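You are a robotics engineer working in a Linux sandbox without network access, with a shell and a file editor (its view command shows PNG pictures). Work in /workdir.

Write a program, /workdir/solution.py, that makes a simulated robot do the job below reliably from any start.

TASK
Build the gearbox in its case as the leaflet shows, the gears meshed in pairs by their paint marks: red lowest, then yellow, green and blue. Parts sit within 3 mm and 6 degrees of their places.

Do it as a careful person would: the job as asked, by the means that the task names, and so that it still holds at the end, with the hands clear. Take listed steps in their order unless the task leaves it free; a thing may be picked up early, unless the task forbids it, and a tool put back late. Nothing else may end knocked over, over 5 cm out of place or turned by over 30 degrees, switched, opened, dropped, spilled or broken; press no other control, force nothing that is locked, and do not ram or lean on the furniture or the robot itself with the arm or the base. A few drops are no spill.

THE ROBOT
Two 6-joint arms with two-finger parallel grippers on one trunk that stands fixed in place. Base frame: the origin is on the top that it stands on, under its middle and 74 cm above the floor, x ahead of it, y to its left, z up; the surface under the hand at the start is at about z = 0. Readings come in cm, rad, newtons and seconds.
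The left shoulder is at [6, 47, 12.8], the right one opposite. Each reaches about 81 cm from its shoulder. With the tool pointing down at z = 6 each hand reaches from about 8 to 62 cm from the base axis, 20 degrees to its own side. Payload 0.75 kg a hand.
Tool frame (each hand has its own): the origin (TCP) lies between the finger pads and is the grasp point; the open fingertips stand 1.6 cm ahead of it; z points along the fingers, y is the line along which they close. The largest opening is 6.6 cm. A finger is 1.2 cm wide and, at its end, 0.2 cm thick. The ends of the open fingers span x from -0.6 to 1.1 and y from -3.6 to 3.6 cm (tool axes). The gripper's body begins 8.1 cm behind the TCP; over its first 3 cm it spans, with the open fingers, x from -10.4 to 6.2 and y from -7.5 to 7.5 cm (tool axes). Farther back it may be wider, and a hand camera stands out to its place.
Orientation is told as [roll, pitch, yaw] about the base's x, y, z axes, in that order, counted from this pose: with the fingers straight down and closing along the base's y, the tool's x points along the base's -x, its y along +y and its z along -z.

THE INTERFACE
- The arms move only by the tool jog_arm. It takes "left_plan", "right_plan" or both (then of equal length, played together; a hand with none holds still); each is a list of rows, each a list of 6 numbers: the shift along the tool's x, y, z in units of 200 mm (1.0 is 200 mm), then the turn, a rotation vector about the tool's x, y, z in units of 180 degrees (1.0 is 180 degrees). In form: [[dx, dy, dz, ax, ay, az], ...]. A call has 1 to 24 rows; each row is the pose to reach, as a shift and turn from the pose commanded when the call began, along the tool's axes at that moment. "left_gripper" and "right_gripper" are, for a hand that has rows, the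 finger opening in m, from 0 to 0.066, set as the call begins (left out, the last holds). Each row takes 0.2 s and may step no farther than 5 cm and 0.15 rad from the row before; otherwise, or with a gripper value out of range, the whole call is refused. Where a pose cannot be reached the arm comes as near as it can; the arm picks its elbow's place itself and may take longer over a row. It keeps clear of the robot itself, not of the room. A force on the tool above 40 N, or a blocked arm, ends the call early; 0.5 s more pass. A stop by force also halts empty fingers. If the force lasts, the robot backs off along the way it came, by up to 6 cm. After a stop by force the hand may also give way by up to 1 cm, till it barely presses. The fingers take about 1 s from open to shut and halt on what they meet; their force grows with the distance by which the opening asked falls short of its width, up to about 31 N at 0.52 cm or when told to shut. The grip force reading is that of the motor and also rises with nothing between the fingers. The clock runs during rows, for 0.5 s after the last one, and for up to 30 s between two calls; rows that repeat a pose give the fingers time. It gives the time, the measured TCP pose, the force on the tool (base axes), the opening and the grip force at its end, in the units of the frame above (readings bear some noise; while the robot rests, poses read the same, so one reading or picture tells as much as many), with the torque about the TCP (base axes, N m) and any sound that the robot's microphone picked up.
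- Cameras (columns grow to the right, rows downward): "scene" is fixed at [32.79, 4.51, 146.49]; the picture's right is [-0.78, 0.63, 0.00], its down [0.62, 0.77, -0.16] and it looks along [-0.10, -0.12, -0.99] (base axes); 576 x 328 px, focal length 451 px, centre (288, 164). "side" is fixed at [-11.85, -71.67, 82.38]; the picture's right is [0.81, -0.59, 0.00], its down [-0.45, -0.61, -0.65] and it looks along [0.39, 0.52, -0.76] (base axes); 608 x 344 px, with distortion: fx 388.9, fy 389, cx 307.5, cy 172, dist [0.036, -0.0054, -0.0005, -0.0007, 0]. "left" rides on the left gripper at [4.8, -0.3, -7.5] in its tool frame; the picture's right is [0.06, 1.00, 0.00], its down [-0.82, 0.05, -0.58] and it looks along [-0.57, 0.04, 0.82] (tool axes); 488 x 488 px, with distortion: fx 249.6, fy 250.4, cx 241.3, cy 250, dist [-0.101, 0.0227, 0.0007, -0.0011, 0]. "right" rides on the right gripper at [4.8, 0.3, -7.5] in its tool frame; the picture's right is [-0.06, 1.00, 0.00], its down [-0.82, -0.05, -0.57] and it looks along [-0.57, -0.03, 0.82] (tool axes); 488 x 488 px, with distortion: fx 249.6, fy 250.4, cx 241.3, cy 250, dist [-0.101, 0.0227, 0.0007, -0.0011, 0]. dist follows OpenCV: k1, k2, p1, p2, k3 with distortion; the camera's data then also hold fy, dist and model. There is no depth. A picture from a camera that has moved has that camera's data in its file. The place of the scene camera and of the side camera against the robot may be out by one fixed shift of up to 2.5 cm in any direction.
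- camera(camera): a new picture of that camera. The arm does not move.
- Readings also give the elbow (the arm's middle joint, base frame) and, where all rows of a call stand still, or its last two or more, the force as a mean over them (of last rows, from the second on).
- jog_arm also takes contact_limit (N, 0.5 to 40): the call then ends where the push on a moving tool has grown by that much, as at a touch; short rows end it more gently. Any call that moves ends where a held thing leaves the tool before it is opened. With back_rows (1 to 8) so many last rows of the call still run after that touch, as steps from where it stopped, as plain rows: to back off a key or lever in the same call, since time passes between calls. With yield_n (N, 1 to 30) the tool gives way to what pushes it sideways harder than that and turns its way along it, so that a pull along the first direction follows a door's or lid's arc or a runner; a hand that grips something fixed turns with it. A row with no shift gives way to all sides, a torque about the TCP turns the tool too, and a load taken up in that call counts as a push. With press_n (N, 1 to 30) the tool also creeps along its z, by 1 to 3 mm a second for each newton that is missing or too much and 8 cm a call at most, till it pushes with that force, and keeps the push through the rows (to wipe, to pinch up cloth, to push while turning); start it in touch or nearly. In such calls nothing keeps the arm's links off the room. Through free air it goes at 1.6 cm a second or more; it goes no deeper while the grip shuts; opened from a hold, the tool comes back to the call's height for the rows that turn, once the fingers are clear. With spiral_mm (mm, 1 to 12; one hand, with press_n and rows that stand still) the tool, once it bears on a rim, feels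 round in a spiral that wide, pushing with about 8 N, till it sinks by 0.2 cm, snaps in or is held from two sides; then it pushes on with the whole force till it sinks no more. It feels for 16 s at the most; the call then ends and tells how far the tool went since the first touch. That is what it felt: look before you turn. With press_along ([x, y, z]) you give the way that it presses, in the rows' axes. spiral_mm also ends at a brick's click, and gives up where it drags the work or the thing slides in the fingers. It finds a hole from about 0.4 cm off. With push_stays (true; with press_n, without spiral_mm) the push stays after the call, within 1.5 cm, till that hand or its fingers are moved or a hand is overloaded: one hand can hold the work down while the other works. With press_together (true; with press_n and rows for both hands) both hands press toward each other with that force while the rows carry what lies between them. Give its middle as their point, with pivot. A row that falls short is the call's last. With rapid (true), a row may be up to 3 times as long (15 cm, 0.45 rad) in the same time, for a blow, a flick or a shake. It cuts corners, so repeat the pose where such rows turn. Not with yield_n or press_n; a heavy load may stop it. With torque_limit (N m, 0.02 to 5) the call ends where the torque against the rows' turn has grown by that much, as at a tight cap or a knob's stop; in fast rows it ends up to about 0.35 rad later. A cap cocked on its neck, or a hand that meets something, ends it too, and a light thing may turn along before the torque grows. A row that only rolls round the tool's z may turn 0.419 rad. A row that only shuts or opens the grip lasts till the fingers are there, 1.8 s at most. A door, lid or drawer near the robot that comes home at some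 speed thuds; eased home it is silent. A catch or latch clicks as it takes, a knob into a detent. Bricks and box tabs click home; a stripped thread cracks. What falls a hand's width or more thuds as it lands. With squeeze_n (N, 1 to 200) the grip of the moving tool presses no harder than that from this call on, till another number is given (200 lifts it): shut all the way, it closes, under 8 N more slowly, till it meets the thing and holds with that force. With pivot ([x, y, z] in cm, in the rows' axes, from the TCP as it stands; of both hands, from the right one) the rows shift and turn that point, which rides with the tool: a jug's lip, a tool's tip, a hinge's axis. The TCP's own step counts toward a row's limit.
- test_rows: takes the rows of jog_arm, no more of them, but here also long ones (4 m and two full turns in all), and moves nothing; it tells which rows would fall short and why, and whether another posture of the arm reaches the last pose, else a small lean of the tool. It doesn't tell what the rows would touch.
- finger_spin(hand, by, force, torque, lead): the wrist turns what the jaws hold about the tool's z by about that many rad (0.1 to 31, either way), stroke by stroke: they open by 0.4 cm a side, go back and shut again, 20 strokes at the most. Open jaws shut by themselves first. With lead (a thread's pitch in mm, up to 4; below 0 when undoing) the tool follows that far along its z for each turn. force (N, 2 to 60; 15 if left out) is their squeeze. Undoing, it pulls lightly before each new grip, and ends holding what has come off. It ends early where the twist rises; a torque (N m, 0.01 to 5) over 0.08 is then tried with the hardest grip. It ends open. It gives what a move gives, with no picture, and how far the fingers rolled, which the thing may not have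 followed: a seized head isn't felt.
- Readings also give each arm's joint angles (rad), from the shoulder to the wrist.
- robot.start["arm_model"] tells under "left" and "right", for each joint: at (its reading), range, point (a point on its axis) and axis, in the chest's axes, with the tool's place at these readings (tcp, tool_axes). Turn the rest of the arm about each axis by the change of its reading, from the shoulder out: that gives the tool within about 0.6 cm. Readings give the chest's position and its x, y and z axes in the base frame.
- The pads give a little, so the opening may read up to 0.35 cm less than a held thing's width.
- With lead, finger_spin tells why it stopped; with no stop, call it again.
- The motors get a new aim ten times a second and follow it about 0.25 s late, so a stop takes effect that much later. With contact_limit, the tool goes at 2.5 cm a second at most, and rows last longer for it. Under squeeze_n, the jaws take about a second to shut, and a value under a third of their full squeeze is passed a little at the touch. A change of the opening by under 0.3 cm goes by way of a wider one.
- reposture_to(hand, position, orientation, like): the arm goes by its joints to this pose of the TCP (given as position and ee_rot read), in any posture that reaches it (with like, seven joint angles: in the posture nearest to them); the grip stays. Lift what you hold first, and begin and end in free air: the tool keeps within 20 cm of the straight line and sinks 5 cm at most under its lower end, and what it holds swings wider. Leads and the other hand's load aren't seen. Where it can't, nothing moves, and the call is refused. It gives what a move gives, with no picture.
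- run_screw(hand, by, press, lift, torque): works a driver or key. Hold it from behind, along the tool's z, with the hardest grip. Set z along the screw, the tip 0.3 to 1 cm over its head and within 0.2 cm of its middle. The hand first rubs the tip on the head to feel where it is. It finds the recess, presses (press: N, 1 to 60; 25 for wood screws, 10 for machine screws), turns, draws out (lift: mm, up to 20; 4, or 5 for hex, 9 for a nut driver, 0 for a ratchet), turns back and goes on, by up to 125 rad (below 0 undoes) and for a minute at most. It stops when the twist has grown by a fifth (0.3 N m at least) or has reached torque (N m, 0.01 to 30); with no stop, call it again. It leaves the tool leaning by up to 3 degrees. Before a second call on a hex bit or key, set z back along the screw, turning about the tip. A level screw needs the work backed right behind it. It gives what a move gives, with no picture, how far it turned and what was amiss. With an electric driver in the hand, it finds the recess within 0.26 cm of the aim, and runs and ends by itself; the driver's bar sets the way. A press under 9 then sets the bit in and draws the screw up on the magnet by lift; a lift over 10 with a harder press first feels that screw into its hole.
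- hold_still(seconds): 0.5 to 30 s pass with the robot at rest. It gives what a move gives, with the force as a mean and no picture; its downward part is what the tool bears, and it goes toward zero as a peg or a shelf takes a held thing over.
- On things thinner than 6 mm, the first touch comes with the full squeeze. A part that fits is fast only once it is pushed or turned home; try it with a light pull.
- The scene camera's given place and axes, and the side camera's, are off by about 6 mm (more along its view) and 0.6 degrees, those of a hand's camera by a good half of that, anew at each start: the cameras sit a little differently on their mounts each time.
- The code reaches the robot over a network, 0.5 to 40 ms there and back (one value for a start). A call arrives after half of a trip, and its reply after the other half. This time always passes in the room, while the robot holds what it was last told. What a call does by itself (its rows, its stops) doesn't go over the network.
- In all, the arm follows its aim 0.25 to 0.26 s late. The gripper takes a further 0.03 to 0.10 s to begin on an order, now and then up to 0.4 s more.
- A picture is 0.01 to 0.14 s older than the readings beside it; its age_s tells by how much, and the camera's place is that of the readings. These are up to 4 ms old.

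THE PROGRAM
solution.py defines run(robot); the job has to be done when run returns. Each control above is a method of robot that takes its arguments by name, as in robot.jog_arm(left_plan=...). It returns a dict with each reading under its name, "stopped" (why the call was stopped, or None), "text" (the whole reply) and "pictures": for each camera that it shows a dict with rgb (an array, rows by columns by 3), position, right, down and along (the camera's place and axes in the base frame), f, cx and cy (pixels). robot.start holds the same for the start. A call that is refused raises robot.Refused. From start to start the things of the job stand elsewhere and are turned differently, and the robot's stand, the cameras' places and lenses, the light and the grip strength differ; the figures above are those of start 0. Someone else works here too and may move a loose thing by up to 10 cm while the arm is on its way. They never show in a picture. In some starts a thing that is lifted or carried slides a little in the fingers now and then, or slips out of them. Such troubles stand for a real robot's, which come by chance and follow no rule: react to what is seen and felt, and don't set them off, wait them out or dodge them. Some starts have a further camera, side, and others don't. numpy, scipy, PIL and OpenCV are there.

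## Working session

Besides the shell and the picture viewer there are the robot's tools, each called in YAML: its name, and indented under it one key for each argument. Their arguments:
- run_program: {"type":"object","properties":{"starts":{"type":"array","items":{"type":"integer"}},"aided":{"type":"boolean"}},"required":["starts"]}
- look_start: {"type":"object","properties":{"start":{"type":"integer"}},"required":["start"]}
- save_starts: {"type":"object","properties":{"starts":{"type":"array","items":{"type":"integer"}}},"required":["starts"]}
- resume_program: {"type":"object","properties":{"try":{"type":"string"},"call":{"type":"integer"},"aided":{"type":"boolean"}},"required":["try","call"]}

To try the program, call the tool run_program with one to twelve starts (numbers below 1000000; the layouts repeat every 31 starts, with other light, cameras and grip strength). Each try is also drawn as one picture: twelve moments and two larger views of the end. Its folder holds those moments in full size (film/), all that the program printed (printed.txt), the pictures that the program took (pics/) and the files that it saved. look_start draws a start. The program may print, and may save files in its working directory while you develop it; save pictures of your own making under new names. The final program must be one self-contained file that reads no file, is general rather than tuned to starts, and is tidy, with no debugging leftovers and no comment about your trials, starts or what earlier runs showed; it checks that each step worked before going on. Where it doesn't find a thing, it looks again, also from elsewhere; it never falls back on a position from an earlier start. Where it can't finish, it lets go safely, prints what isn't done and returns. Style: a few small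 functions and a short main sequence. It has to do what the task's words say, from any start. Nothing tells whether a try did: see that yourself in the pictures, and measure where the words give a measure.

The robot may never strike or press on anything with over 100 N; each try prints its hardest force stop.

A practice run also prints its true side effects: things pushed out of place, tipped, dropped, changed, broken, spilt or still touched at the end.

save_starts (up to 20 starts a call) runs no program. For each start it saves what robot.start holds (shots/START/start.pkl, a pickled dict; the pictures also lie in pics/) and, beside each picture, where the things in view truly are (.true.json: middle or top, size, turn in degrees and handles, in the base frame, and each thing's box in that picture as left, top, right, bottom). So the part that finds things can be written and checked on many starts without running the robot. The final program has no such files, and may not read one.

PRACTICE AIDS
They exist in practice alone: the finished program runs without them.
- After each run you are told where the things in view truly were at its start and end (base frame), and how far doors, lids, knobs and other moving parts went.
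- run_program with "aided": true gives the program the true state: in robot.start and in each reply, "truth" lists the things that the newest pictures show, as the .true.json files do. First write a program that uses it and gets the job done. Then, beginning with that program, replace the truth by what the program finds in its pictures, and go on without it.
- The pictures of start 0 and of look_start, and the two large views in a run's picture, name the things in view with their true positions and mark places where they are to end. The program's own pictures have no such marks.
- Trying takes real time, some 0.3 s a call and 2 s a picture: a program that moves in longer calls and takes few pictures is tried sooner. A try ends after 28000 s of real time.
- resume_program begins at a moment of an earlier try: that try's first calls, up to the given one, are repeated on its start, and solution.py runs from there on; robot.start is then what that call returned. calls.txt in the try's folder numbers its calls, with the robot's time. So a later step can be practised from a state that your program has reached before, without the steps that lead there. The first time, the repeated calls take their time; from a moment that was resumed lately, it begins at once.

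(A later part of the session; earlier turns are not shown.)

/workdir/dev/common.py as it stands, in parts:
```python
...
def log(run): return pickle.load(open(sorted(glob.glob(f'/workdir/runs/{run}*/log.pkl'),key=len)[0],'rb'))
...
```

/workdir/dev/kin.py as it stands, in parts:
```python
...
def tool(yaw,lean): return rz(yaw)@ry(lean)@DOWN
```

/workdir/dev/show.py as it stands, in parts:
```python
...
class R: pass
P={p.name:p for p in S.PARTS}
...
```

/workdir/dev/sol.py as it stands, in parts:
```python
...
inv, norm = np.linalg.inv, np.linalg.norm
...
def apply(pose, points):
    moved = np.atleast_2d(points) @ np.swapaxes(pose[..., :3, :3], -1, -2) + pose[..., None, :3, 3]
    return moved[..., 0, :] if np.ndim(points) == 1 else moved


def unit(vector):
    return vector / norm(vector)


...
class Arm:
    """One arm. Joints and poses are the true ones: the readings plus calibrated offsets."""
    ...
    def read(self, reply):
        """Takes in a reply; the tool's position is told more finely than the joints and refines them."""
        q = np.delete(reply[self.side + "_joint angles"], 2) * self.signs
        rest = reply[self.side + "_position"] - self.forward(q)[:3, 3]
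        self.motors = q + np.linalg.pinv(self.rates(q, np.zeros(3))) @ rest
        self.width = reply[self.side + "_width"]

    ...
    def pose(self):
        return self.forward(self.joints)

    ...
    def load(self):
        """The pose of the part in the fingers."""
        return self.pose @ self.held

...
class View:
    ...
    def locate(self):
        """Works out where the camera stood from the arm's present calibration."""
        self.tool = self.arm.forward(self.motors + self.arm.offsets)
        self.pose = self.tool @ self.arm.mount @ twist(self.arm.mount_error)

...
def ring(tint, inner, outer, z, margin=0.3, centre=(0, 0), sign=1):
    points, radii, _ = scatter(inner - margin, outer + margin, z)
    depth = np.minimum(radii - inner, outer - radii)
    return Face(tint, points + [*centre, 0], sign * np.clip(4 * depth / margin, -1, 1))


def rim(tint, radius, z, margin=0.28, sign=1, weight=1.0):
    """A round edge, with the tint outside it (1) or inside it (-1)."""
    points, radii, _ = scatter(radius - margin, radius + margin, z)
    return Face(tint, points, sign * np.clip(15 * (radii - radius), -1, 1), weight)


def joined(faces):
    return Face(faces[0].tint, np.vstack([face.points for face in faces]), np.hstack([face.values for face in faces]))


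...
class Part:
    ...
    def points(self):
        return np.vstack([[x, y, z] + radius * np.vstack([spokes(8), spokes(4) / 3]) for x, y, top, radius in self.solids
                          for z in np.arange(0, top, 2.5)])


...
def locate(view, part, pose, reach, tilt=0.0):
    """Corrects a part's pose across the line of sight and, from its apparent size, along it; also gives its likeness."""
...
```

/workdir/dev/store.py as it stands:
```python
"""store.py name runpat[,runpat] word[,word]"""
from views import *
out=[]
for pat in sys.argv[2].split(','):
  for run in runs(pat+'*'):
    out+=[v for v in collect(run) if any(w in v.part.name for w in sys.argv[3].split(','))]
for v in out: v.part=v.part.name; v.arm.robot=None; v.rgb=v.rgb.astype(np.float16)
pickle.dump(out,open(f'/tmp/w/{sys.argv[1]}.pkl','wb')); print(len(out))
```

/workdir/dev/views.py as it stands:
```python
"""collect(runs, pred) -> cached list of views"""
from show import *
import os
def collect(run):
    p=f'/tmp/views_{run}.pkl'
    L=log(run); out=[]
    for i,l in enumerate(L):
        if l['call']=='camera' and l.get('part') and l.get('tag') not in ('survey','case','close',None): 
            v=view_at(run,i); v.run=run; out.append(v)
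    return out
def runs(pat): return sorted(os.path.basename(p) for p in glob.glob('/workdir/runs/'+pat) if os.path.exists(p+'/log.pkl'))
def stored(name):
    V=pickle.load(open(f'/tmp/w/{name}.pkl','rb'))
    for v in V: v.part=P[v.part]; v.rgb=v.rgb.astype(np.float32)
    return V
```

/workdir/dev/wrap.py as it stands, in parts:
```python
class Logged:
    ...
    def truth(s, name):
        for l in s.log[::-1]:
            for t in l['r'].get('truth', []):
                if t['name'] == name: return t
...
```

```bash
cd /workdir/runs; cat 022_start55/out.txt | cut -c1-200; echo; cat 022_start36/out.txt | cut -c1-200; echo;  awk '/===== output shaft/,0' 022_start47/out.txt | cut -c1-200 | head -20
```

```text
[38 67s] case [42.45  0.28]
[108 171s] find sd at [63.5  30.25  2.  ] 3 0.75 [62.29 31.1   1.9 ] [ 0.97 -0.26  0.  ] T[67.2, 29.2, 1.9] tilt 90 z[-0.4, 4.1]
      see ends 0.54 [ 0.09 -0.11 -0.11] [-0.89 -0.01 -0.  ]
      see ends 0.54 [-0.21 -0.    0.  ] 
[111 182s] drum [62.29 31.1   1.9 ] [ 0.97 -0.26  0.  ] T[67.2, 29.2, 1.9] tilt 90 z[-0.4, 4.1]
[111 182s] stock; off: [('sd', array([62.29, 31.1 ,  1.9 ]))]
[111 182s] ===== small ball bearing T[13.8, 32.9, 0.6] tilt 0 z[0.0, 1.1]
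[111 182s] plan left lean 0.2 roll -2.4 cost 2.1 home
      see hover 0.1 [ 0.13 -0.13  0.29] 
The small ball bearing: it is no longer where it was.
[125 198s] find sbb at [14.01 32.72  0.  ] 3 0.00 T[16.5, 40.2, 0.6] tilt 0 z[0.0, 1.1]
[134 206s] find sbb at [43.45  0.28  4.  ] 3 0.00 T[16.5, 40.2, 0.6] tilt 0 z[0.0, 1.1]
[204 306s] find sbb at [16.46 40.09  0.  ] 3 0.93 [16.43 40.05  0.  ] [0. 0. 1.] T[16.5, 40.2, 0.6] tilt 0 z[0.0, 1.1]
[213 316s] find sd at [63.5  30.25  2.  ] 3 0.77 [62.28 31.16  1.9 ] [ 0.96 -0.26  0.  ] T[67.2, 29.2, 1.9] tilt 90 z[-0.4, 4.1]
      see ends 0.53 [ 0.16 -0.15 -0.14] [-0.81 -0.   -0.  ]
      see ends 0.54 [-0.21 -0.   -0.  ] 
[216 324s] drum [62.28 31.16  1.9 ] [ 0.96 -0.26  0.  ] T[67.2, 29.2, 1.9] tilt 90 z[-0.4, 4.1]
[216 324s] stock; off: [('sd', array([62.28, 31.16,  1.9 ]))]
[216 324s] plan left lean 0.5 roll -2.1 cost 3.5 home
      see hover 0.96 [-0.03  0.02 -0.01] 
[221 333s]   settle 1 [ 0.16 -0.06  0.07] T[16.5, 40.2, 0.6] tilt 0 z[0.0, 1.1]
      see hover 0.96 [ 0.02  0.03 -0.04] 
[227 342s]   settle 4 [-0.1  -0.02 -0.05] T[16.5, 40.2, 0.6] tilt 0 z[0.0, 1.1]
      see hover 0.96 [ 0.01  0.01 -0.01] 
[229 343s]   closed 3.36 T[16.4, 40.1, 0.6] tilt 0 z[0.0, 1.1]
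      see hover 0.45 [-0.54 -0.04 -0.18] 
      see hover 0.46 [-0.5  -0.04 -0.08] [-0.01  0.21  0.  ]
      see fit 0.43 [ 0.02  0.03 -0.14] 
      see fit 0.44 [ 0.05  0.03 -0.08] [ 0.02  0.21 -0.  ]
[237 357s]   settle 2 [-0.01 -0.   -0.33] T[42.1, 2.9, 6.2] tilt 50 z[4.3, 8.1]
[244 370s]   sink [0.96 0.8  0.67 0.67 0.58 0.57] T[42.2, 2.7, 5.4] tilt 36 z[3.8, 7.1]
      see fit 0.68 [ 0.35  0.02 -0.93] 
      see fit 0.95 [ 0.31  0.01 -0.09] [-0.03 -0.57 -0.  ]
      see fit 0.95 [0.   0.   0.04] 
      see fit 0.96 [-0.   -0.01  0.2 ] [ 0.04 -0.05  0.  ]
      see fit 0.97 [-0.    0.   -0.03] 
      see fit 0.98 [ 0.1  -0.02  0.14] [ 0.02 -0.06 -0.  ]
[254 389s]   settle 2 [-0.1   0.03 -0.09] T[41.9, 2.2, 6.2] tilt 1 z[5.6, 6.8]
[262 404s]   sink [1.18 1.   0.72 0.69 0.81 0.81 0.82] T[42.1, 2.2, 5.5] tilt 2 z[4.9, 6.1]
      see fit 0.98 [-0.02  0.    0.01] 
      see fit 0.98 [-0.01 -0.    0.02] [ 0.   -0.01 -0.  ]
      see fit 0.98 [ 0. -0.  0.] 
      see fit 0.98 [ 0.   -0.    0.01] [ 0. -0.  0.]
      see fit 0.98 [-0.    0.   -0.01] 
      see fit 0.98 [ 0.   -0.   -0.01] [ 0.01 -0.    0.  ]
[273 428s]   settle 3 [ 0.1  -0.03  0.15] T[42.0, 2.2, 6.4] tilt 1 z[5.8, 7.0]
[282 446s]   sink [1.51 1.17 0.7  0.72 0.76 0.82 0.86 0.84] T[42.1, 2.1, 5.4] tilt 1 z[4.8, 6.0]
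      see fit 0.99 [-0.02 -0.    0.06] 
      see fit 0.99 [-0.01 -0.    0.07] [ 0. -0.  0.]
      see fit 0.98 [-0.01 -0.   -0.01] 
      see fit 0.98 [-0.01 -0.   -0.02] [ 0.01  0.   -0.  ]
      see fit 0.99 [0.01 0.   0.01] 
      see fit 0.99 [-0.02 -0.   -0.02] [0.01 0.01 0.  ]
[289 452s]   settle 1 [ 0.02 -0.02  0.07] T[42.2, 2.3, 6.3] tilt 1 z[5.7, 6.9]
[297 467s]   sink [1.3  0.97 0.76 0.79 0.9  0.88 0.89] T[42.2, 1.8, 5.5] tilt 2 z[4.9, 6.2]
      see fit 0.98 [-0.01  0.    0.06] 
      see fit 0.99 [-0.02 -0.    0.05] [ 0.01  0.01 -0.  ]
      see fit 0.99 [ 0.01 -0.    0.01] 
      see fit 0.99 [-0.01 -0.   -0.01] [ 0.01  0.01 -0.  ]
      see fit 0.98 [-0.    0.   -0.01] 
      see fit 0.99 [-0.01  0.   -0.02] [ 0.01  0.   -0.  ]
[306 477s]   settle 3 [-0.08 -0.    0.04] T[41.8, 2.5, 6.3] tilt 1 z[5.7, 6.9]
[314 492s]   sink [1.28 0.84 0.85 0.91 0.98 0.99 1.02] T[42.1, 2.0, 5.6] tilt 2 z[5.0, 6.3]
      see fit 0.99 [-0.03 -0.    0.04] 
      see fit 0.99 [-0.03 -0.    0.03] [ 0.01  0.   -0.  ]
      see fit 0.98 [ 0. -0. -0.] 
      see fit 0.98 [-0.01 -0.   -0.01] [ 0.    0.01 -0.  ]
      see fit 0.98 [0.01 0.   0.01] 
      see fit 0.98 [ 0.01 -0.    0.01] [ 0.01 -0.   -0.  ]
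[321 498s]   settle 1 [-0.05 -0.03 -0.03] T[41.6, 2.2, 6.2] tilt 1 z[5.6, 6.8]
[328 511s]   sink [1.26 0.95 0.99 1.04 0.96 1.08] T[41.7, 1.7, 5.7] tilt 2 z[5.0, 6.3]
      see fit 0.99 [-0.01 -0.    0.05] 
      see fit 0.99 [-0.03 -0.    0.04] [ 0.  0. -0.]
      see fit 0.99 [-0.01 -0.   -0.01] 
      see fit 0.99 [-0.03 -0.   -0.03] [ 0.01  0.01 -0.  ]
      see fit 0.98 [0.   0.   0.01] 
      see fit 0.98 [-0. -0. -0.] [0.01 0.   0.  ]
[335 517s]   settle 1 [ 0.07 -0.07  0.12] T[42.0, 1.9, 6.3] tilt 1 z[5.7, 6.9]
[343 532s]   sink [1.33 0.97 1.   1.03 0.97 1.01 1.05] T[42.0, 1.5, 5.6] tilt 3 z[5.0, 6.3]
      see fit 0.99 [-0.   -0.    0.07] 
      see fit 0.99 [-0.04 -0.    0.02] [0.   0.01 0.  ]
      see fit 0.99 [-0.  0. -0.] 
      see fit 0.99 [-0.04  0.   -0.05] [0.01 0.01 0.  ]
The small ball bearing: it does not go home.
[347 534s]   closed 3.36 T[41.9, 1.5, 5.8] tilt 2 z[5.2, 6.4]
The small ball bearing: the left arm was stopped (stopped in row 3 (left hand): the force on the tool passed its limit at 46 N (the readings are from after the stop); the commanded pose is now the mea

[38 70s] case [36.76  5.09]
[108 172s] find sd at [49.25 47.5   2.  ] 3 0.72 [48.53 41.92  1.9 ] [0.11 0.99 0.  ] T[49.4, 46.9, 1.9] tilt 90 z[-0.8, 4.5]
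      see ends 0.79 [-0.05 -0.04 -0.14] [-0.  0. -0.]
      see ends 0.81 [ 0.16 -0.    0.  ] 
      see ends 0.55 [-0.01 -0.1  -0.12] [-0.67 -0.    0.  ]
      see ends 0.68 [-0.16 -0.   -0.  ] 
[115 196s] drum [48.53 41.92  1.9 ] [0.11 0.99 0.  ] T[49.4, 46.9, 1.9] tilt 90 z[-0.8, 4.5]
[115 196s] stock; off: [('sd', array([48.53, 41.92,  1.9 ]))]
[115 196s] ===== small ball bearing T[19.1, 36.9, 0.6] tilt 0 z[0.0, 1.1]
[115 196s] plan left lean 0.2 roll 0.6 cost 1.9 home
      see hover 0.98 [ 0.04 -0.04  0.04] 
[121 209s]   settle 2 [ 0.14 -0.05  0.11] T[19.1, 36.9, 0.6] tilt 0 z[0.0, 1.1]
      see hover 0.97 [ 0.04  0.01 -0.01] 
[124 212s]   settle 1 [-0.03  0.01 -0.03] T[19.1, 36.9, 0.6] tilt 0 z[0.0, 1.1]
      see hover 0.97 [-0.03 -0.02 -0.01] 
[126 213s]   closed 3.35 T[19.1, 36.9, 0.6] tilt 0 z[0.0, 1.1]
      see hover 0.97 [ 0.   -0.02  0.04] 
      see hover 0.97 [-0.   -0.02  0.07] [ 0.01  0.02 -0.  ]
      see fit 0.96 [-0.01 -0.   -0.  ] 
      see fit 0.96 [-0.   -0.01 -0.  ] [ 0.01  0.01 -0.  ]
[133 225s]   settle 2 [-0.07 -0.01 -0.32] T[36.9, 7.2, 6.0] tilt 1 z[5.4, 6.6]
[139 237s]   sink [1.22 1.02 0.53 0.22 0.22] T[37.0, 7.2, 4.9] tilt 0 z[4.3, 5.4]
      see fit 0.95 [ 0.01  0.   -0.02] 
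      see fit 0.95 [ 0.01 -0.    0.  ] [0.01 0.01 0.  ]
      see fit 0.96 [ 0.01 -0.07  0.  ] 
[143 239s] DONE sbb T[37.0, 7.2, 4.7] tilt 0 z[4.1, 5.2]
[143 239s] ===== large ball bearing T[19.7, -30.7, 0.6] tilt 0 z[0.0, 1.1]
[143 239s] plan right lean -0.2 roll -0.6 cost 1.7 home
      see hover 0.97 [-0.09 -0.03 -0.03] 
[149 250s]   settle 1 [ 0.05 -0.05  0.35] T[17.1, -37.8, 0.6] tilt 0 z[0.0, 1.1]
      see hover 0.06 [-0.16  0.26  0.27] 
The large ball bearing: it is no longer where it was.
[161 262s] find lbb at [ 19.68 -30.74   0.  ] 3 0.00 T[17.1, -37.8, 0.6] tilt 0 z[0.0, 1.1]
[171 273s] find lbb at [37.76  5.09  4.  ] 3 0.73 [37.45  6.37  0.  ] [0. 0. 1.] T[17.1, -37.8, 0.6] tilt 0 z[0.0, 1.1]
The large ball bearing: no hand can take it to its place.
[182 288s] find lbb at [34.7   2.61  0.  ] 3 0.43 [38.28  6.74  0.  ] [0. 0. 1.] T[17.1, -37.8, 0.6] tilt 0 z[0.0, 1.1]
[191 296s] find lbb at [37.76  5.09  4.  ] 3 0.81 [37.45  6.41  0.  ] [0. 0. 1.] T[17.1, -37.8, 0.6] tilt 0 z[0.0, 1.1]
The large ball bearing: no hand can take it to its place.

[189 294s] ===== output shaft T[53.8, -19.9, 6.4] tilt 0 z[0.4, 12.4]
[189 294s] plan right lean -0.3 roll 0.0 cost 0.1 home
      see hover 0.86 [-0.08  0.05  0.  ] 
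[195 305s]   settle 2 [ 0.02  0.01 -0.02] T[53.8, -19.9, 6.4] tilt 0 z[0.4, 12.4]
      see hover 0.86 [ 0.04 -0.02  0.  ] 
[198 308s]   settle 1 [-0.06  0.06  0.  ] T[53.8, -19.9, 6.4] tilt 0 z[0.4, 12.4]
      see hover 0.83 [-0.04  0.02  0.  ] 
[200 309s]   closed 1.62 T[53.8, -19.8, 6.4] tilt 0 z[0.4, 12.4]
The output shaft: it is not in the fingers as it should be.
[212 320s] find os at [ 54.13 -20.32   0.  ] 3 0.00 T[53.5, -20.0, 6.4] tilt 0 z[0.4, 12.4]
[221 327s] find os at [43.28 -0.43  4.  ] 3 0.52 [51.88 12.36  0.4 ] [0. 0. 1.] T[53.5, -20.0, 6.4] tilt 0 z[0.4, 12.4]
[290 423s] find os at [ 53.75 -20.54   0.4 ] 3 0.00 T[53.5, -20.0, 6.4] tilt 0 z[0.4, 12.4]
[299 429s] find os at [ 60.5  -34.25   2.  ] 3 0.00 T[53.5, -20.0, 6.4] tilt 0 z[0.4, 12.4]
[309 440s] find os at [71.   25.75  2.  ] 3 0.00 T[53.5, -20.0, 6.4] tilt 0 z[0.4, 12.4]
[319 451s] find os at [ 44.   -11.75   2.  ] 3 0.00 T[53.5, -20.0, 6.4] tilt 0 z[0.4, 12.4]
[328 458s] find os at [ 14.75 -24.5    2.  ] 3 0.00 T[53.5, -20.0, 6.4] tilt 0 z[0.4, 12.4]
[328 458s] stock; off: [('os', None)]
The output shaft: it is nowhere to be seen.
[339 466s] find os at [ 13.24 -27.23   0.  ] 3 0.00 T[53.5, -20.0, 6.4] tilt 0 z[0.4, 12.4]
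[348 475s] find os at [43.28 -0.43  4.  ] 3 0.54 [51.41 11.83  0.4 ] [0. 0. 1.] T[53.5, -20.0, 6.4] tilt 0 z[0.4, 12.4]
```

```bash
cd /workdir/dev; cat x9.py; python3 - <<'EOF'
from views import *
for run,a,b in (('022_start34',667,730),('022_start42',628,690),('022_start36',108,116)):
    L=log(run); print(run,[(i,l['tag']) for i,l in enumerate(L) if a<=i<=b and l['call']=='camera'])
EOF
python3 show.py 022_start34:684,700,702,720 022_start42:645,657,659,673 022_start36:111,115
```

```text
from views import *
np.set_printoptions(precision=2,suppress=True,linewidth=200)
L=log(sys.argv[1])
for i in range(int(sys.argv[2]),min(int(sys.argv[3]),len(L))):
    l=L[i]
    if l['call']!='jog_arm': continue
    s='left' if 'left_plan' in l['kw'] else 'right'; r=l['r']
    print(i,s,len(l['kw'][s+'_plan']),r[s+'_position'],np.delete(r[s+'_joint angles'],2),r[s+'_wrist_force'],r['text'][:330].replace('\n',' ') if 'reach' in r['text'] or r['stopped'] else '')
022_start34 [(667, 'after'), (671, 'hover'), (675, 'hover'), (678, 'hover'), (682, 'hover'), (684, 'fit'), (700, 'fit'), (702, 'fit'), (720, 'fit')]
022_start42 [(628, 'after'), (632, 'hover'), (636, 'hover'), (639, 'hover'), (643, 'hover'), (645, 'fit'), (657, 'fit'), (659, 'fit'), (673, 'fit'), (675, 'fit')]
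022_start36 [(108, 'close'), (111, 'ends'), (115, 'ends')]
```

View /workdir/pics/a.png

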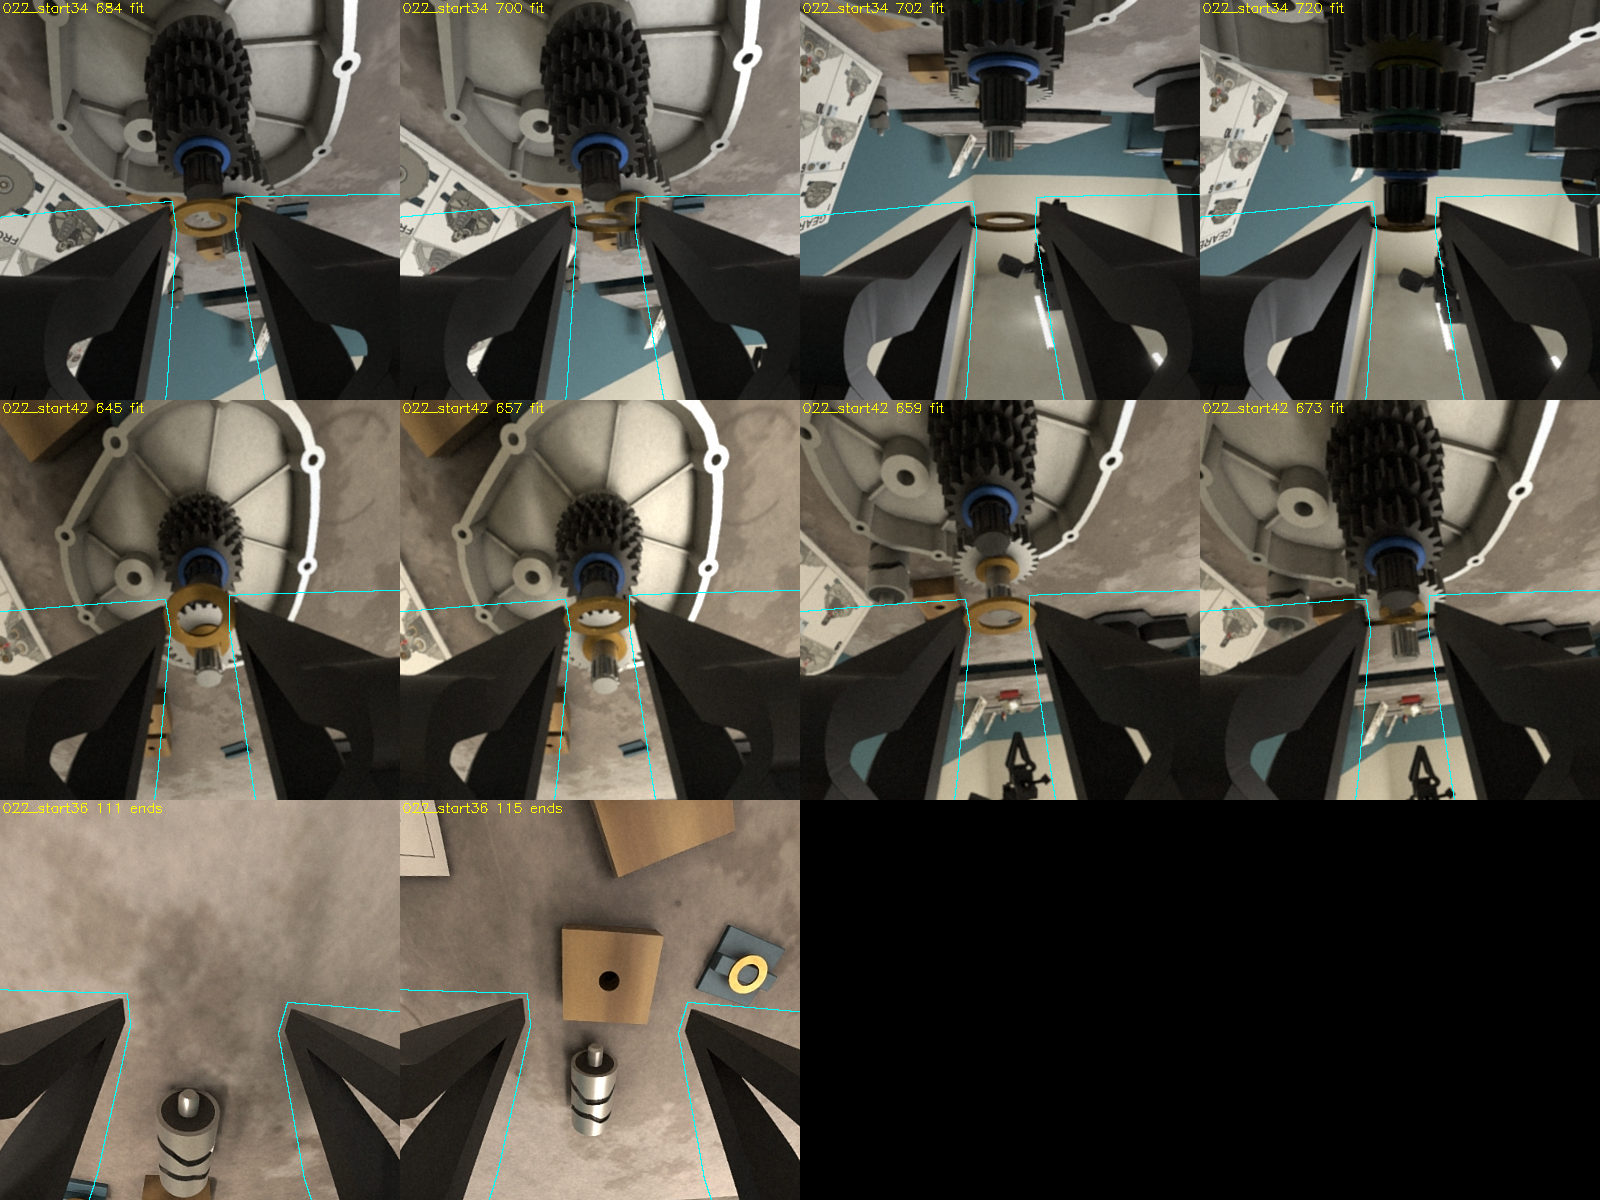

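```bash
cd /workdir/dev; python3 x9.py 022_start34 719 730;  python3 x9.py 022_start42 674 682; python3 x9.py 022_start55 345 352; python3 x9.py 022_start35 595 602; python3 x9.py 022_start35 619 626
```

```text
719 right 3 [42.92, 5.54, 14.84] [ 0.74  0.64  1.42  1.74  0.79 -2.08] [0.8, 0.7, -4.2] 
721 right 1 [42.91, 5.54, 14.89] [ 0.74  0.64  1.42  1.74  0.79 -2.08] [1.1, -0.7, -4.0] 
722 right 5 [42.89, 5.52, 17.81] [ 0.74  0.59  1.39  1.63  0.77 -1.93] [1.0, 0.3, -5.5] 
723 right 24 [15.82, -7.35, 8.12] [1.15 0.31 1.71 0.4  1.24 0.04] [3.2, 7.3, -2.1] 
724 right 24 [15.33, -22.1, 13.41] [ 1.86  0.13  2.24 -0.94  1.66  2.27] [-0.9, 5.6, -2.7] 
725 right 8 [13.23, -20.81, 4.89] [ 1.94  0.45  2.23 -0.95  1.55  2.64] [2.2, -2.8, 3.1] 
726 right 2 [13.18, -20.8, 3.62] [ 1.95  0.5   2.21 -0.95  1.54  2.68] [1.1, -13.3, 37.5] 
727 right 8 [13.13, -20.78, 3.68] [ 1.95  0.5   2.21 -0.95  1.55  2.68] [0.0, 0.5, 3.6] clock: 1133.7 left_position: [30.83, 44.52, 23.89] left_ee_rot: [-0.059, 0.035, -0.079] left_wrist_force: [-0.3, 0.3, -0.1] left_torque: [0.0, 0.0, -0.02] left_width: 3.37 left_finger_force: 0.1 left_joint angles: [0.052, -0.339, 0.0, 1.885, 0.059, 1.632, -0.023] left_elbow: [1.71, 47.18, 43.1] right_position: [13.13, -20.78, 3.
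728 right 1 [13.13, -20.78, 3.68] [ 1.95  0.5   2.21 -0.95  1.55  2.68] [0.1, -1.0, 2.7] 
729 right 16 [13.02, -20.8, 18.33] [ 1.95  0.07  2.15 -0.98  1.8   2.26] [-0.9, -0.7, -4.1] 
674 right 15 [30.69, -2.27, 18.02] [ 0.72  0.32  1.93  1.79  1.09 -2.31] [0.3, 1.4, 3.1] 
676 right 1 [30.69, -2.27, 18.01] [ 0.72  0.32  1.93  1.79  1.09 -2.31] [-0.3, 1.0, 2.7] 
677 right 1 [30.87, -2.27, 17.85] [ 0.72  0.32  1.93  1.79  1.08 -2.3 ] [0.4, 0.3, -4.1] 
678 right 23 [33.77, -24.95, 4.91] [ 0.35  0.9   1.38  0.73  2.14 -2.61] [-6.7, -3.3, 3.1] 
679 right 2 [33.89, -24.96, 4.89] [ 0.35  0.9   1.37  0.73  2.15 -2.61] [3.7, 0.4, 0.8] clock: 1099.0 left_position: [31.09, 43.88, 23.92] left_ee_rot: [-0.07, 0.007, -0.098] left_wrist_force: [0.4, -0.2, -0.1] left_torque: [-0.02, -0.02, -0.03] left_width: 3.33 left_finger_force: 0.2 left_joint angles: [0.07, -0.346, 0.0, 1.888, 0.07, 1.607, -0.028] left_elbow: [1.49, 47.29, 42.99] right_position: [33.89, -24.96, 
680 right 1 [33.89, -24.95, 4.9] [ 0.35  0.9   1.37  0.73  2.15 -2.61] [3.3, 1.0, 0.0] 
681 right 14 [22.78, -33.69, 17.87] [ 0.23  0.27  1.99  0.59  2.19 -2.72] [4.6, 1.1, -2.5] clock: 1103.1 left_position: [31.09, 43.88, 23.93] left_ee_rot: [-0.07, 0.007, -0.098] left_wrist_force: [1.4, 0.2, -0.5] left_torque: [0.02, 0.02, -0.05] left_width: 3.33 left_finger_force: 0.1 left_joint angles: [0.07, -0.346, 0.0, 1.888, 0.07, 1.607, -0.028] left_elbow: [1.49, 47.29, 42.99] right_position: [22.78, -33.69, 17.
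345 left 2 [40.15, 1.65, 6.38] [0.83 0.48 1.94 2.52 0.5  0.41] [3.1, -5.0, -5.7] 
347 left 1 [40.15, 1.66, 6.38] [0.83 0.48 1.94 2.52 0.5  0.41] [3.8, -4.5, -5.4] 
348 left 13 [40.1, 1.98, 17.14] [0.83 0.24 1.85 1.77 0.29 1.2 ] [0.6, 0.2, -4.2] 
349 left 19 [28.49, 16.73, 6.23] [0.51 0.54 1.77 0.9  1.57 0.74] [-6.9, 4.0, 28.6] 
350 left 3 [28.61, 16.62, 6.15] [0.51 0.54 1.76 0.89 1.57 0.73] [-1.4, 0.3, 1.0] clock: 542.6 left_position: [28.61, 16.62, 6.15] left_ee_rot: [0.023, 1.082, 0.599] left_wrist_force: [-1.4, 0.3, 1.0] left_torque: [-0.04, -0.29, -0.05] left_width: 3.36 left_finger_force: 32.6 left_joint angles: [0.508, 0.538, 0.0, 1.765, 0.894, 1.569, 0.728] left_elbow: [23.91, 37.11, 35.48] right_position: [31.16, -44.77, 24
595 left 3 [33.82, 26.14, 4.89] [ 0.7  -0.02  2.29 -0.2   0.56  0.56] [-0.1, -0.3, 2.7] 
596 left 8 [33.78, 26.07, 4.32] [ 0.71 -0.    2.29 -0.22  0.56  0.58] [1.3, -2.1, 0.7] 
597 left 8 [34.01, 26.26, 3.9] [ 0.7   0.02  2.28 -0.21  0.56  0.58] [2.2, -0.4, -1.7] 
599 left 8 [33.9, 26.28, 3.57] [ 0.7   0.02  2.29 -0.22  0.54  0.59] [0.6, -0.8, 1.5] 
600 left 1 [33.98, 26.28, 3.61] [ 0.7   0.02  2.29 -0.23  0.54  0.59] [0.6, -0.8, 0.8] 
601 left 5 [33.72, 26.63, 7.15] [ 0.7  -0.07  2.25 -0.19  0.68  0.55] [-0.2, 0.1, -4.1] 
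620 left 1 [34.15, 26.33, 4.02] [ 0.49  0.01  2.31  0.49  0.55 -1.1 ] [2.7, -0.5, -1.0] 
621 left 8 [34.13, 26.42, 3.62] [ 0.49  0.02  2.31  0.51  0.54 -1.12] [1.1, -1.3, 1.2] 
623 left 8 [34.03, 26.46, 3.18] [ 0.49  0.03  2.33  0.53  0.52 -1.14] [-2.4, 1.6, 4.4] 
624 left 1 [33.98, 26.43, 3.28] [ 0.49  0.03  2.33  0.54  0.52 -1.15] [-4.3, 0.9, 5.0] 
625 left 5 [33.53, 26.73, 6.64] [ 0.48 -0.07  2.29  0.43  0.65 -1.03] [-0.5, -1.1, -4.4] 
```

```bash
cd /workdir/dev; cat > x13.py <<'EOF'
"""washer insertions: true offset from the top gear in tool-heading axes, height over the shaft top, tilt"""
from views import *
for run in runs(sys.argv[1]+'*'):
    L=log(run); part=None; T={}; row=[]
    for i,l in enumerate(L):
        T.update({t['name']:t for t in l['r'].get('truth',[])})
        if part and 'washer' in part and l['call']=='jog_arm':
            s='left' if 'left_plan' in l['kw'] else 'right'
            g=T.get('blue marked %s gear'%('input' if 'small' in part else 'output')); w=T[part]; top=15.0 if 'small' in part else 13.8
            d=np.array(w['centre'])-g['centre']; h=w['centre'][2]-0.1-top
            if np.hypot(*d[:2])<1.5 and -0.9<h<0.9 and len(l['kw'][s+'_plan'])==8 and len(row)<8:
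                r=l['r'][s+'_ee_rot']; Rm=S.Rotation.from_euler('xyz',r).as_matrix(); y=Rm[:,1]; x=np.cross(y,S.Z)
                row.append('(%+.1f %+.1f h%+.1f t%d)'%(d@x,d[:2]@y[:2],h,w['tilt'])); lean=r[1]
        if 'begin' in l or i==len(L)-1:
            if row: print(run[-2:],part[0],'%+.1f'%lean,' '.join(row))
            part=l.get('begin'); row=[]
EOF
python3 x13.py 022; python3 x13.py 021
```

```text
33 s -0.4 (+0.2 +0.0 h+0.5 t1) (+0.4 +0.0 h+0.2 t1) (+0.2 -0.1 h+0.0 t1) (+0.3 +0.0 h-0.1 t5) (+0.3 +0.0 h-0.2 t12)
33 l -0.3 (+0.1 +0.2 h+0.3 t3) (-0.1 +0.2 h+0.7 t4) (-0.2 +0.1 h+0.6 t4) (-0.2 +0.1 h+0.2 t4) (-0.2 +0.1 h-0.1 t4) (+0.0 +0.1 h-0.4 t4)
34 s -0.1 (+0.0 +0.0 h+0.5 t1) (+0.0 +0.1 h+0.2 t1) (+0.1 +0.1 h-0.1 t1) (+0.1 -0.0 h-0.6 t1)
34 l -0.6 (+0.1 +0.0 h+0.4 t1) (+0.4 +0.0 h+0.7 t1) (+0.3 +0.0 h+0.2 t4) (+0.4 +0.0 h+0.3 t4) (+0.3 +0.0 h+0.0 t5) (+0.4 +0.0 h-0.2 t14) (+0.2 -0.0 h-0.5 t34) (+0.2 +0.1 h-0.5 t38)
35 s -0.3 (+0.1 +0.3 h+0.3 t1) (+0.2 +0.0 h+0.6 t1) (+0.1 +0.1 h+0.5 t1) (+0.2 +0.0 h+0.2 t0) (+0.1 +0.1 h-0.2 t1) (+0.0 +0.1 h-0.6 t1) (+0.1 +0.1 h-0.7 t0)
35 l -0.1 (+0.2 -0.3 h+0.8 t4) (+0.3 +0.1 h+0.5 t4) (+0.3 -0.2 h+0.5 t4) (+0.4 +0.1 h+0.2 t4) (+0.4 +0.1 h+0.1 t4) (+0.4 +0.1 h+0.1 t4) (+0.4 +0.0 h+0.0 t1) (+0.4 -0.2 h+0.0 t0)
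37 s -0.1 (+0.2 -0.4 h+0.4 t0) (+0.1 -0.1 h+0.8 t0) (+0.1 -0.1 h+0.4 t0) (+0.1 -0.1 h+0.1 t0) (+0.0 +0.0 h-0.4 t1) (-0.0 -0.1 h-0.7 t0)
37 l -0.3 (+0.2 +0.4 h+0.7 t2) (+0.0 +0.0 h-0.2 t3) (+0.0 +0.0 h-0.4 t7) (+0.1 +0.0 h-0.3 t23) (+0.0 +0.0 h-0.5 t27) (+0.1 +0.0 h-0.6 t28) (+0.1 +0.0 h-0.6 t28) (+0.1 +0.0 h-0.6 t25)
40 s -0.3 (+0.4 -0.1 h+0.1 t2) (+0.5 -0.2 h+0.6 t1) (+0.2 +0.0 h+0.7 t1) (+0.4 +0.1 h+0.5 t1) (+0.4 +0.0 h+0.2 t2) (+0.2 +0.0 h+0.0 t4) (+0.2 +0.0 h-0.4 t29) (+0.2 +0.0 h-0.5 t39)
40 l -0.2 (+0.1 +0.1 h+0.6 t1) (+0.4 +0.0 h+0.8 t1) (+0.3 +0.1 h+0.3 t1) (+0.3 +0.1 h+0.1 t0) (+0.3 +0.1 h+0.0 t0) (+0.4 +0.0 h+0.0 t1) (+0.4 +0.0 h+0.0 t1) (+0.2 +0.0 h+0.0 t1)
41 s -0.2 (+0.2 -0.1 h+0.2 t3) (+0.2 -0.1 h+0.5 t2) (-0.1 +0.2 h+0.7 t2) (+0.0 +0.1 h+0.6 t2) (+0.0 +0.0 h+0.2 t2) (+0.0 +0.1 h-0.1 t2) (+0.0 +0.0 h-0.5 t2)
41 l -0.2 (+0.2 +0.0 h+0.8 t0) (+0.2 -0.1 h+0.5 t0) (+0.1 -0.1 h-0.2 t1) (+0.2 +0.0 h-0.2 t6)
42 s -0.1 (+0.3 +0.0 h+0.3 t1) (+0.2 +0.2 h+0.1 t0) (+0.2 +0.1 h+0.0 t0) (+0.3 +0.1 h+0.0 t0) (+0.3 +0.0 h-0.1 t7) (+0.2 -0.0 h-0.5 t37) (+0.2 -0.0 h-0.5 t37) (+0.2 +0.1 h-0.5 t39)
42 l -0.1 (+0.1 -0.1 h+0.4 t3) (+0.2 -0.1 h-0.1 t8) (+0.1 -0.0 h-0.4 t22) (+0.1 -0.0 h-0.5 t31) (+0.2 -0.0 h-0.6 t31) (+0.1 -0.0 h-0.6 t31) (+0.1 -0.0 h-0.6 t31) (+0.2 -0.0 h-0.6 t29)
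43 s -0.2 (+0.2 +0.1 h+0.8 t0) (+0.1 +0.0 h+0.6 t0) (+0.1 +0.1 h+0.3 t0) (+0.1 +0.1 h-0.1 t0) (+0.0 +0.0 h-0.5 t0) (+0.0 +0.0 h-0.8 t0)
43 l -0.4 (+0.5 +0.2 h+0.4 t6) (+0.3 +0.2 h+0.8 t7) (+0.2 +0.0 h-0.1 t7) (+0.1 +0.0 h-0.3 t14) (+0.2 +0.0 h-0.2 t25) (+0.2 +0.0 h-0.5 t36) (+0.2 -0.1 h-0.5 t37) (+0.2 +0.0 h-0.5 t36)
61 s -0.1 (+0.4 -0.2 h+0.7 t0) (+0.3 +0.0 h+0.5 t0) (+0.2 +0.0 h+0.0 t1) (+0.1 +0.0 h-0.4 t1) (+0.0 +0.0 h-0.7 t1)
61 l -0.2 (+0.2 -0.2 h+0.5 t1) (+0.2 +0.1 h+0.5 t1) (+0.1 +0.1 h+0.2 t1) (+0.2 -0.0 h-0.1 t7) (+0.3 -0.1 h-0.1 t11) (+0.1 +0.1 h-0.4 t35) (+0.2 -0.0 h-0.5 t36) (+0.1 -0.0 h-0.5 t36)
31 s -0.4 (+0.2 -0.0 h+0.0 t0) (+0.1 +0.2 h+0.3 t1) (+0.2 +0.2 h+0.8 t1) (+0.2 +0.2 h+0.5 t2) (+0.2 +0.1 h+0.0 t2) (+0.0 +0.1 h-0.7 t1) (+0.0 +0.1 h-0.8 t2)
31 l -0.1 (+0.1 -0.1 h+0.6 t1) (+0.2 -0.1 h+0.8 t1) (+0.2 +0.0 h+0.5 t0) (+0.2 +0.0 h+0.1 t0) (+0.3 -0.1 h+0.0 t0) (+0.2 -0.1 h+0.0 t1) (+0.3 -0.1 h+0.0 t4) (+0.3 -0.1 h+0.0 t4)
33 s -0.4 (+0.4 -0.1 h+0.5 t1) (+0.3 -0.1 h+0.8 t1) (+0.2 -0.1 h+0.6 t0) (+0.2 -0.1 h+0.2 t0) (+0.3 +0.0 h+0.0 t0) (+0.3 +0.0 h-0.1 t12) (+0.2 +0.1 h-0.5 t34) (+0.2 +0.1 h-0.5 t37)
35 s -0.3 (+0.3 -0.1 h+0.4 t1) (+0.4 +0.1 h+0.8 t1) (+0.3 -0.1 h+0.5 t1) (+0.4 +0.1 h+0.8 t0) (+0.3 +0.1 h+0.5 t0) (+0.3 -0.0 h+0.2 t0) (+0.3 -0.0 h+0.1 t1) (+0.2 -0.0 h+0.0 t1)
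35 l +0.0 (+0.2 +0.0 h+0.8 t1) (+0.4 +0.0 h+0.7 t1) (+0.3 +0.0 h+0.0 t1) (+0.4 +0.0 h+0.0 t1) (+0.5 -0.1 h+0.0 t1) (+0.3 -0.1 h+0.0 t1) (+0.1 -0.1 h-0.3 t1)
37 s -0.1 (+0.4 -0.3 h+0.6 t1) (+0.3 -0.1 h+0.8 t1) (+0.2 -0.2 h+0.7 t1) (+0.1 -0.1 h+0.6 t0) (+0.1 -0.1 h+0.2 t0) (+0.0 +0.0 h-0.1 t0) (+0.1 -0.0 h-0.5 t0)
37 l -0.3 (+0.4 +0.3 h+0.7 t1) (+0.2 +0.1 h+0.8 t2) (+0.1 -0.1 h+0.0 t3) (+0.0 +0.0 h-0.3 t3) (+0.1 -0.1 h-0.1 t3)
39 s -0.3 (+0.3 +0.4 h+0.4 t1) (+0.2 +0.2 h+0.5 t1) (+0.2 +0.1 h+0.2 t1) (+0.1 +0.1 h-0.1 t1) (+0.1 +0.1 h-0.6 t2)
39 l -0.4 (+0.2 +0.0 h+0.7 t6) (+0.2 -0.1 h+0.7 t9) (+0.0 +0.0 h+0.1 t10) (+0.1 -0.1 h+0.1 t10) (+0.0 +0.0 h-0.6 t11)
45 s -0.5 (+0.2 +0.2 h+0.0 t0) (+0.3 +0.0 h+0.7 t0) (+0.2 -0.1 h+0.1 t0) (+0.1 +0.1 h-0.1 t0) (+0.1 +0.1 h-0.1 t1)
45 l -0.1 (+0.2 +0.0 h+0.5 t1) (+0.2 +0.1 h+0.6 t0) (+0.3 +0.0 h+0.8 t0) (+0.3 +0.0 h+0.4 t0) (+0.2 +0.0 h+0.1 t0) (+0.2 +0.0 h-0.2 t15) (+0.2 +0.0 h-0.5 t32) (+0.2 -0.1 h-0.5 t36)
55 s -0.3 (+0.4 +0.2 h+0.3 t1) (+0.3 +0.1 h+0.3 t2) (+0.2 +0.1 h+0.8 t1) (+0.2 +0.4 h+0.3 t1) (+0.3 -0.0 h+0.2 t1) (+0.3 +0.1 h+0.2 t1) (+0.3 +0.1 h-0.1 t7) (+0.1 -0.0 h+0.0 t7)
55 l -0.3 (+0.2 +0.2 h+0.8 t2) (+0.1 -0.0 h+0.6 t2) (+0.1 +0.1 h+0.7 t2) (+0.0 +0.0 h+0.2 t2) (-0.0 -0.1 h-0.4 t2)
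57 s -0.3 (-0.0 +0.2 h+0.5 t0) (+0.2 +0.0 h+0.8 t0) (+0.1 +0.1 h+0.3 t0) (+0.1 +0.1 h+0.1 t0) (+0.1 +0.1 h-0.6 t0) (+0.1 +0.1 h-0.8 t0)
57 l -0.3 (-0.0 +0.3 h+0.8 t1) (-0.0 +0.1 h+0.0 t1) (+0.0 +0.0 h-0.3 t1) (+0.0 +0.0 h-0.1 t2)
61 s -0.1 (+0.4 +0.2 h+0.7 t1) (+0.2 +0.1 h+0.4 t1) (+0.3 -0.1 h+0.7 t0) (+0.3 -0.1 h+0.2 t0) (+0.2 +0.0 h-0.1 t0) (+0.1 -0.1 h-0.5 t0)
61 l -0.0 (-0.1 +0.4 h+0.4 t6) (+0.0 +0.3 h+0.3 t6) (-0.1 +0.1 h-0.4 t6) (+0.0 +0.1 h-0.8 t6)
```

```bash
cd /workdir/dev; cat > x14.py <<'EOF'
"""believed minus true place of the held part just above its entry, relative to the case, in hand axes (away from camera, along the jaws, up)"""
from views import *
np.set_printoptions(precision=2,suppress=True,linewidth=200)
rows={}
for run in runs(sys.argv[1]+'*'):
    L=log(run); T={}; r=R(); r.start=L[0]['r']; arms={s:S.Arm(r,s) for s in('left','right')}; part=None
    end={t['name']:t for l in L for t in l['r'].get('truth',[])}
    b=np.array(end['small ball bearing']['centre'])
    if abs(b[2]-4.7)>.05: continue
    c=np.round([b[0],b[1]-2.2,0])
    for i,l in enumerate(L):
        T.update({t['name']:t for t in l['r'].get('truth',[])})
        if 'begin' in l: part=P[l['begin']]; got=[]
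        if part and l['call']=='jog_arm' and got is not None:
            s='left' if 'left_plan' in l['kw'] else 'right'; w=T[part.name]
            hh={'gear':1.7,'washer':0.2}.get(part.name.split()[-1],part.height)/2
            h=w['centre'][2]-hh-part.entry
            if np.hypot(*(np.array(w['centre'])-c)[:2]-part.axis)<1 and 0.2<h<1.5 and len(l['kw'][s+'_plan'])==8 and w['tilt']<15 and part is not S.PLATE:
                st=next(x['state'] for x in L[i:] if 'state' in x); k=st['arms'][s=='right']; a=arms[s]; a.offsets=k['offsets']; a.held=k['held']; a.read(l['r'])
                e=S.apply(S.inv(st['case'])@a.load,hh*S.Z)-(np.array(w['centre'])-c); y=a.pose[:3,1]
                got.append([e@np.cross(y,S.Z),e@y,e[2],np.arcsin(a.pose[2,0]),*e[:2],(a.load[:3,2]@np.cross(y,S.Z)),(inv:=S.apply(a.held,hh*S.Z))[0],inv[2]])
                if len(got)==2: rows.setdefault(part.name.split()[-1],[]).append(np.mean(got,0)); got=None
for k,r in rows.items():
    r=np.array(r); print(k,len(r),'mean',r.mean(0),'std',r.std(0),'fit x~lean',np.polyfit(r[:,3],r[:,0],1),'z~lean',np.polyfit(r[:,3],r[:,2],1))
print(np.array(rows['washer']))
EOF
python3 x14.py '02[12]'
```

```text
bearing 39 mean [-0.02  0.   -0.   -0.08 -0.   -0.02  0.    0.3   1.6 ] std [0.05 0.06 0.04 0.21 0.06 0.05 0.   0.13 0.07] fit x~lean [ 0.   -0.02] z~lean [0.08 0.01]
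shaft 37 mean [-0.05 -0.02  0.05 -0.24 -0.02 -0.    0.01  1.22  4.83] std [0.1  0.07 0.11 0.15 0.08 0.1  0.   0.54 0.34] fit x~lean [-0.2 -0.1] z~lean [0.23 0.11]
gear 141 mean [ 0.02  0.01 -0.   -0.23  0.01 -0.03  0.01  0.28  1.2 ] std [0.07 0.06 0.06 0.21 0.06 0.07 0.   0.1  0.11] fit x~lean [-0.16 -0.02] z~lean [0.17 0.04]
washer 34 mean [-0.12  0.01  0.11 -0.22 -0.02  0.01  0.01  0.41  1.26] std [0.1  0.07 0.12 0.14 0.07 0.16 0.   0.12 0.17] fit x~lean [ 0.   -0.12] z~lean [0.18 0.15]
drum 14 mean [ 0.14  0.01 -0.03 -0.09  0.07  0.01  0.    0.48  3.2 ] std [0.15 0.08 0.09 0.42 0.2  0.06 0.01 0.96 0.21] fit x~lean [-0.04  0.13] z~lean [-0.06 -0.03]
[[-0.22 -0.09  0.17 -0.39 -0.13  0.2   0.01  0.54  1.22]
 [-0.12  0.14  0.18 -0.09 -0.14 -0.12  0.01  0.47  1.16]
 [-0.07 -0.1   0.06 -0.4  -0.1   0.07  0.01  0.5   1.31]
 [-0.11  0.04  0.07 -0.29  0.04  0.11  0.01  0.48  1.28]
 [-0.14  0.09  0.15  0.02 -0.09 -0.14  0.02  0.28  0.97]
 [-0.17  0.09  0.18 -0.09  0.09  0.17  0.01  0.32  1.13]
 [-0.06  0.02  0.07 -0.3  -0.01 -0.06 -0.    0.31  1.32]
 [-0.15  0.04 -0.   -0.29  0.02  0.16  0.01  0.52  1.31]
 [-0.09 -0.11  0.04 -0.3   0.11 -0.09  0.01  0.55  1.32]
 [-0.15  0.03  0.21 -0.09 -0.03 -0.15  0.01  0.39  1.11]
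 [-0.15  0.03  0.09 -0.29  0.    0.15  0.01  0.33  1.28]
 [-0.07 -0.   -0.01 -0.29  0.   -0.07  0.    0.29  1.26]
 [-0.12 -0.06  0.12 -0.29 -0.09  0.09  0.01  0.49  1.25]
 [ 0.1   0.01  0.01 -0.29 -0.01  0.1   0.01  0.27  1.38]
 [-0.31  0.07  0.24 -0.09  0.07  0.31  0.01  0.36  1.13]
 [ 0.1  -0.09 -0.3  -0.01  0.09  0.1   0.01  0.16  1.63]
 [-0.14 -0.11  0.07 -0.4  -0.11  0.14  0.01  0.49  1.5 ]
 [ 0.16 -0.11 -0.02 -0.31  0.11  0.16  0.01  0.42  1.5 ]
 [-0.14 -0.04  0.16 -0.1  -0.06  0.13  0.01  0.38  1.2 ]
 [-0.21 -0.01  0.1  -0.59 -0.07 -0.2   0.01  0.32  1.37]
 [-0.14  0.    0.11 -0.28 -0.05  0.13  0.02  0.23  1.3 ]
 [-0.3   0.11  0.46 -0.06 -0.11 -0.3   0.    0.54  0.72]
 [-0.07  0.06  0.2  -0.1   0.05  0.08  0.01  0.44  1.21]
 [-0.01 -0.02  0.06 -0.3   0.02 -0.02  0.    0.67  1.51]
 [-0.12  0.03  0.14 -0.3  -0.02  0.13  0.    0.27  1.28]
 [-0.19  0.09  0.22 -0.1  -0.08 -0.19  0.01  0.52  1.14]
 [-0.1   0.01  0.02 -0.19 -0.01  0.1   0.01  0.47  1.51]
 [-0.2   0.01  0.19 -0.2  -0.01 -0.2   0.    0.37  1.1 ]
 [-0.06  0.02  0.16 -0.09  0.    0.07  0.01  0.45  1.18]
 [-0.3   0.08  0.23 -0.37 -0.07 -0.3   0.01  0.48  1.07]
 [-0.06  0.02  0.06 -0.09  0.02  0.06  0.01  0.14  1.2 ]
 [-0.21 -0.1   0.12 -0.31  0.06 -0.22  0.    0.28  1.38]
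 [-0.17  0.05  0.06 -0.11  0.05  0.17  0.    0.58  1.26]
 [-0.16  0.05  0.25 -0.1  -0.05 -0.16  0.01  0.58  1.2 ]]
```

```bash
cd /workdir/dev; python3 store.py wash 021,022 washer; cat > x15.py <<'EOF'
from views import *
from sol import *
np.set_printoptions(precision=3,suppress=True,linewidth=200)
V=[v for v in stored('wash') if v.tag=='fit' and v.truth[v.part.name]['tilt']<8]
print(len(V))
def errs(make,tilt=0):
    out=[]
    for v in V:
        p=v.part; t=v.truth[p.name]; b=np.array(v.truth['small ball bearing']['centre']); c=np.round([b[0],b[1]-2.2,0])
        p.faces=make(*((0.75,1.365) if 'small' in p.name else (0.85,1.46)))
        s,q=locate(v,p,v.tool@v.arm.held,0.5,tilt)
        true=apply(v.state['case'],np.array(t['centre'])-c); sight=unit(true-v.pose[:3,3]); e=apply(q,0.1*Z)-true
        out.append([s,e@sight,e@np.cross(v.tool[:3,1],sight),e@np.cross(v.tool[:3,1],Z),np.arccos(-sight[2]),'small' in p.name])
    return np.array(out)
def thick(i,o,margin=0.3,w=0.1):
    F=[]
    for sgn in (1,-1):
        f=ring('yellow',i,o,0,margin); r=norm(f.points,axis=1); f.normals=sgn*9*f.points.copy()
        f.points[:,2]=0.2-w-sgn*w*np.sign(r-(i+o)/2); F.append(f)
    g=joined(F); g.normals=np.vstack([f.normals for f in F]); return [g]
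if __name__=='__main__':
  for name,make in (('now',lambda i,o:[ring('yellow',i,o,0.15)]),('z.2 m.15',lambda i,o:[ring('yellow',i,o,0.2,0.15)]),('rims',lambda i,o:[rim('yellow',i,0.15,0.2),rim('yellow',o,0.15,0.2,-1)]),
                  ('thick',thick),('thick.05',lambda i,o:thick(i,o,0.2,0.05)),('inner',lambda i,o:[rim('yellow',i,0.15,0.2)]),('outer',lambda i,o:[rim('yellow',o,0.15,0.2,-1)])):
    r=errs(make); k=r[:,4]<1.05; print(name,'mean',r[k].mean(0)[:4],'std',r[k].std(0)[:4],'slope',np.polyfit(r[k,4],r[k,1],1),'small',r[k&(r[:,5]>0),1].mean(),flush=True)
EOF
python3 x15.py
```

```text
230
50
now mean [ 0.88  -0.122  0.025 -0.089] std [0.066 0.168 0.037 0.114] slope [ 0.314 -0.328] small -0.141066208966533
z.2 m.15 mean [ 0.848 -0.103  0.056 -0.103] std [0.053 0.17  0.037 0.116] slope [ 0.185 -0.225] small -0.1064036503720952
rims mean [ 0.867 -0.189  0.021 -0.13 ] std [0.056 0.208 0.036 0.138] slope [ 0.025 -0.206] small -0.18991911569489223
thick mean [ 0.857 -0.055  0.001 -0.027] std [0.078 0.194 0.037 0.133] slope [ 0.61  -0.455] small -0.06286455539953069
thick.05 mean [ 0.867 -0.074  0.027 -0.062] std [0.067 0.179 0.037 0.119] slope [ 0.365 -0.314] small -0.07803677664140973
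inner mean [ 0.862 -0.159  0.035 -0.106] std [0.08  0.305 0.04  0.19 ] slope [ 1.678 -1.262] small 0.01564529335393084
outer mean [ 0.902 -0.149  0.01  -0.103] std [0.066 0.208 0.037 0.147] slope [-0.556  0.216] small -0.23511808933753647
```

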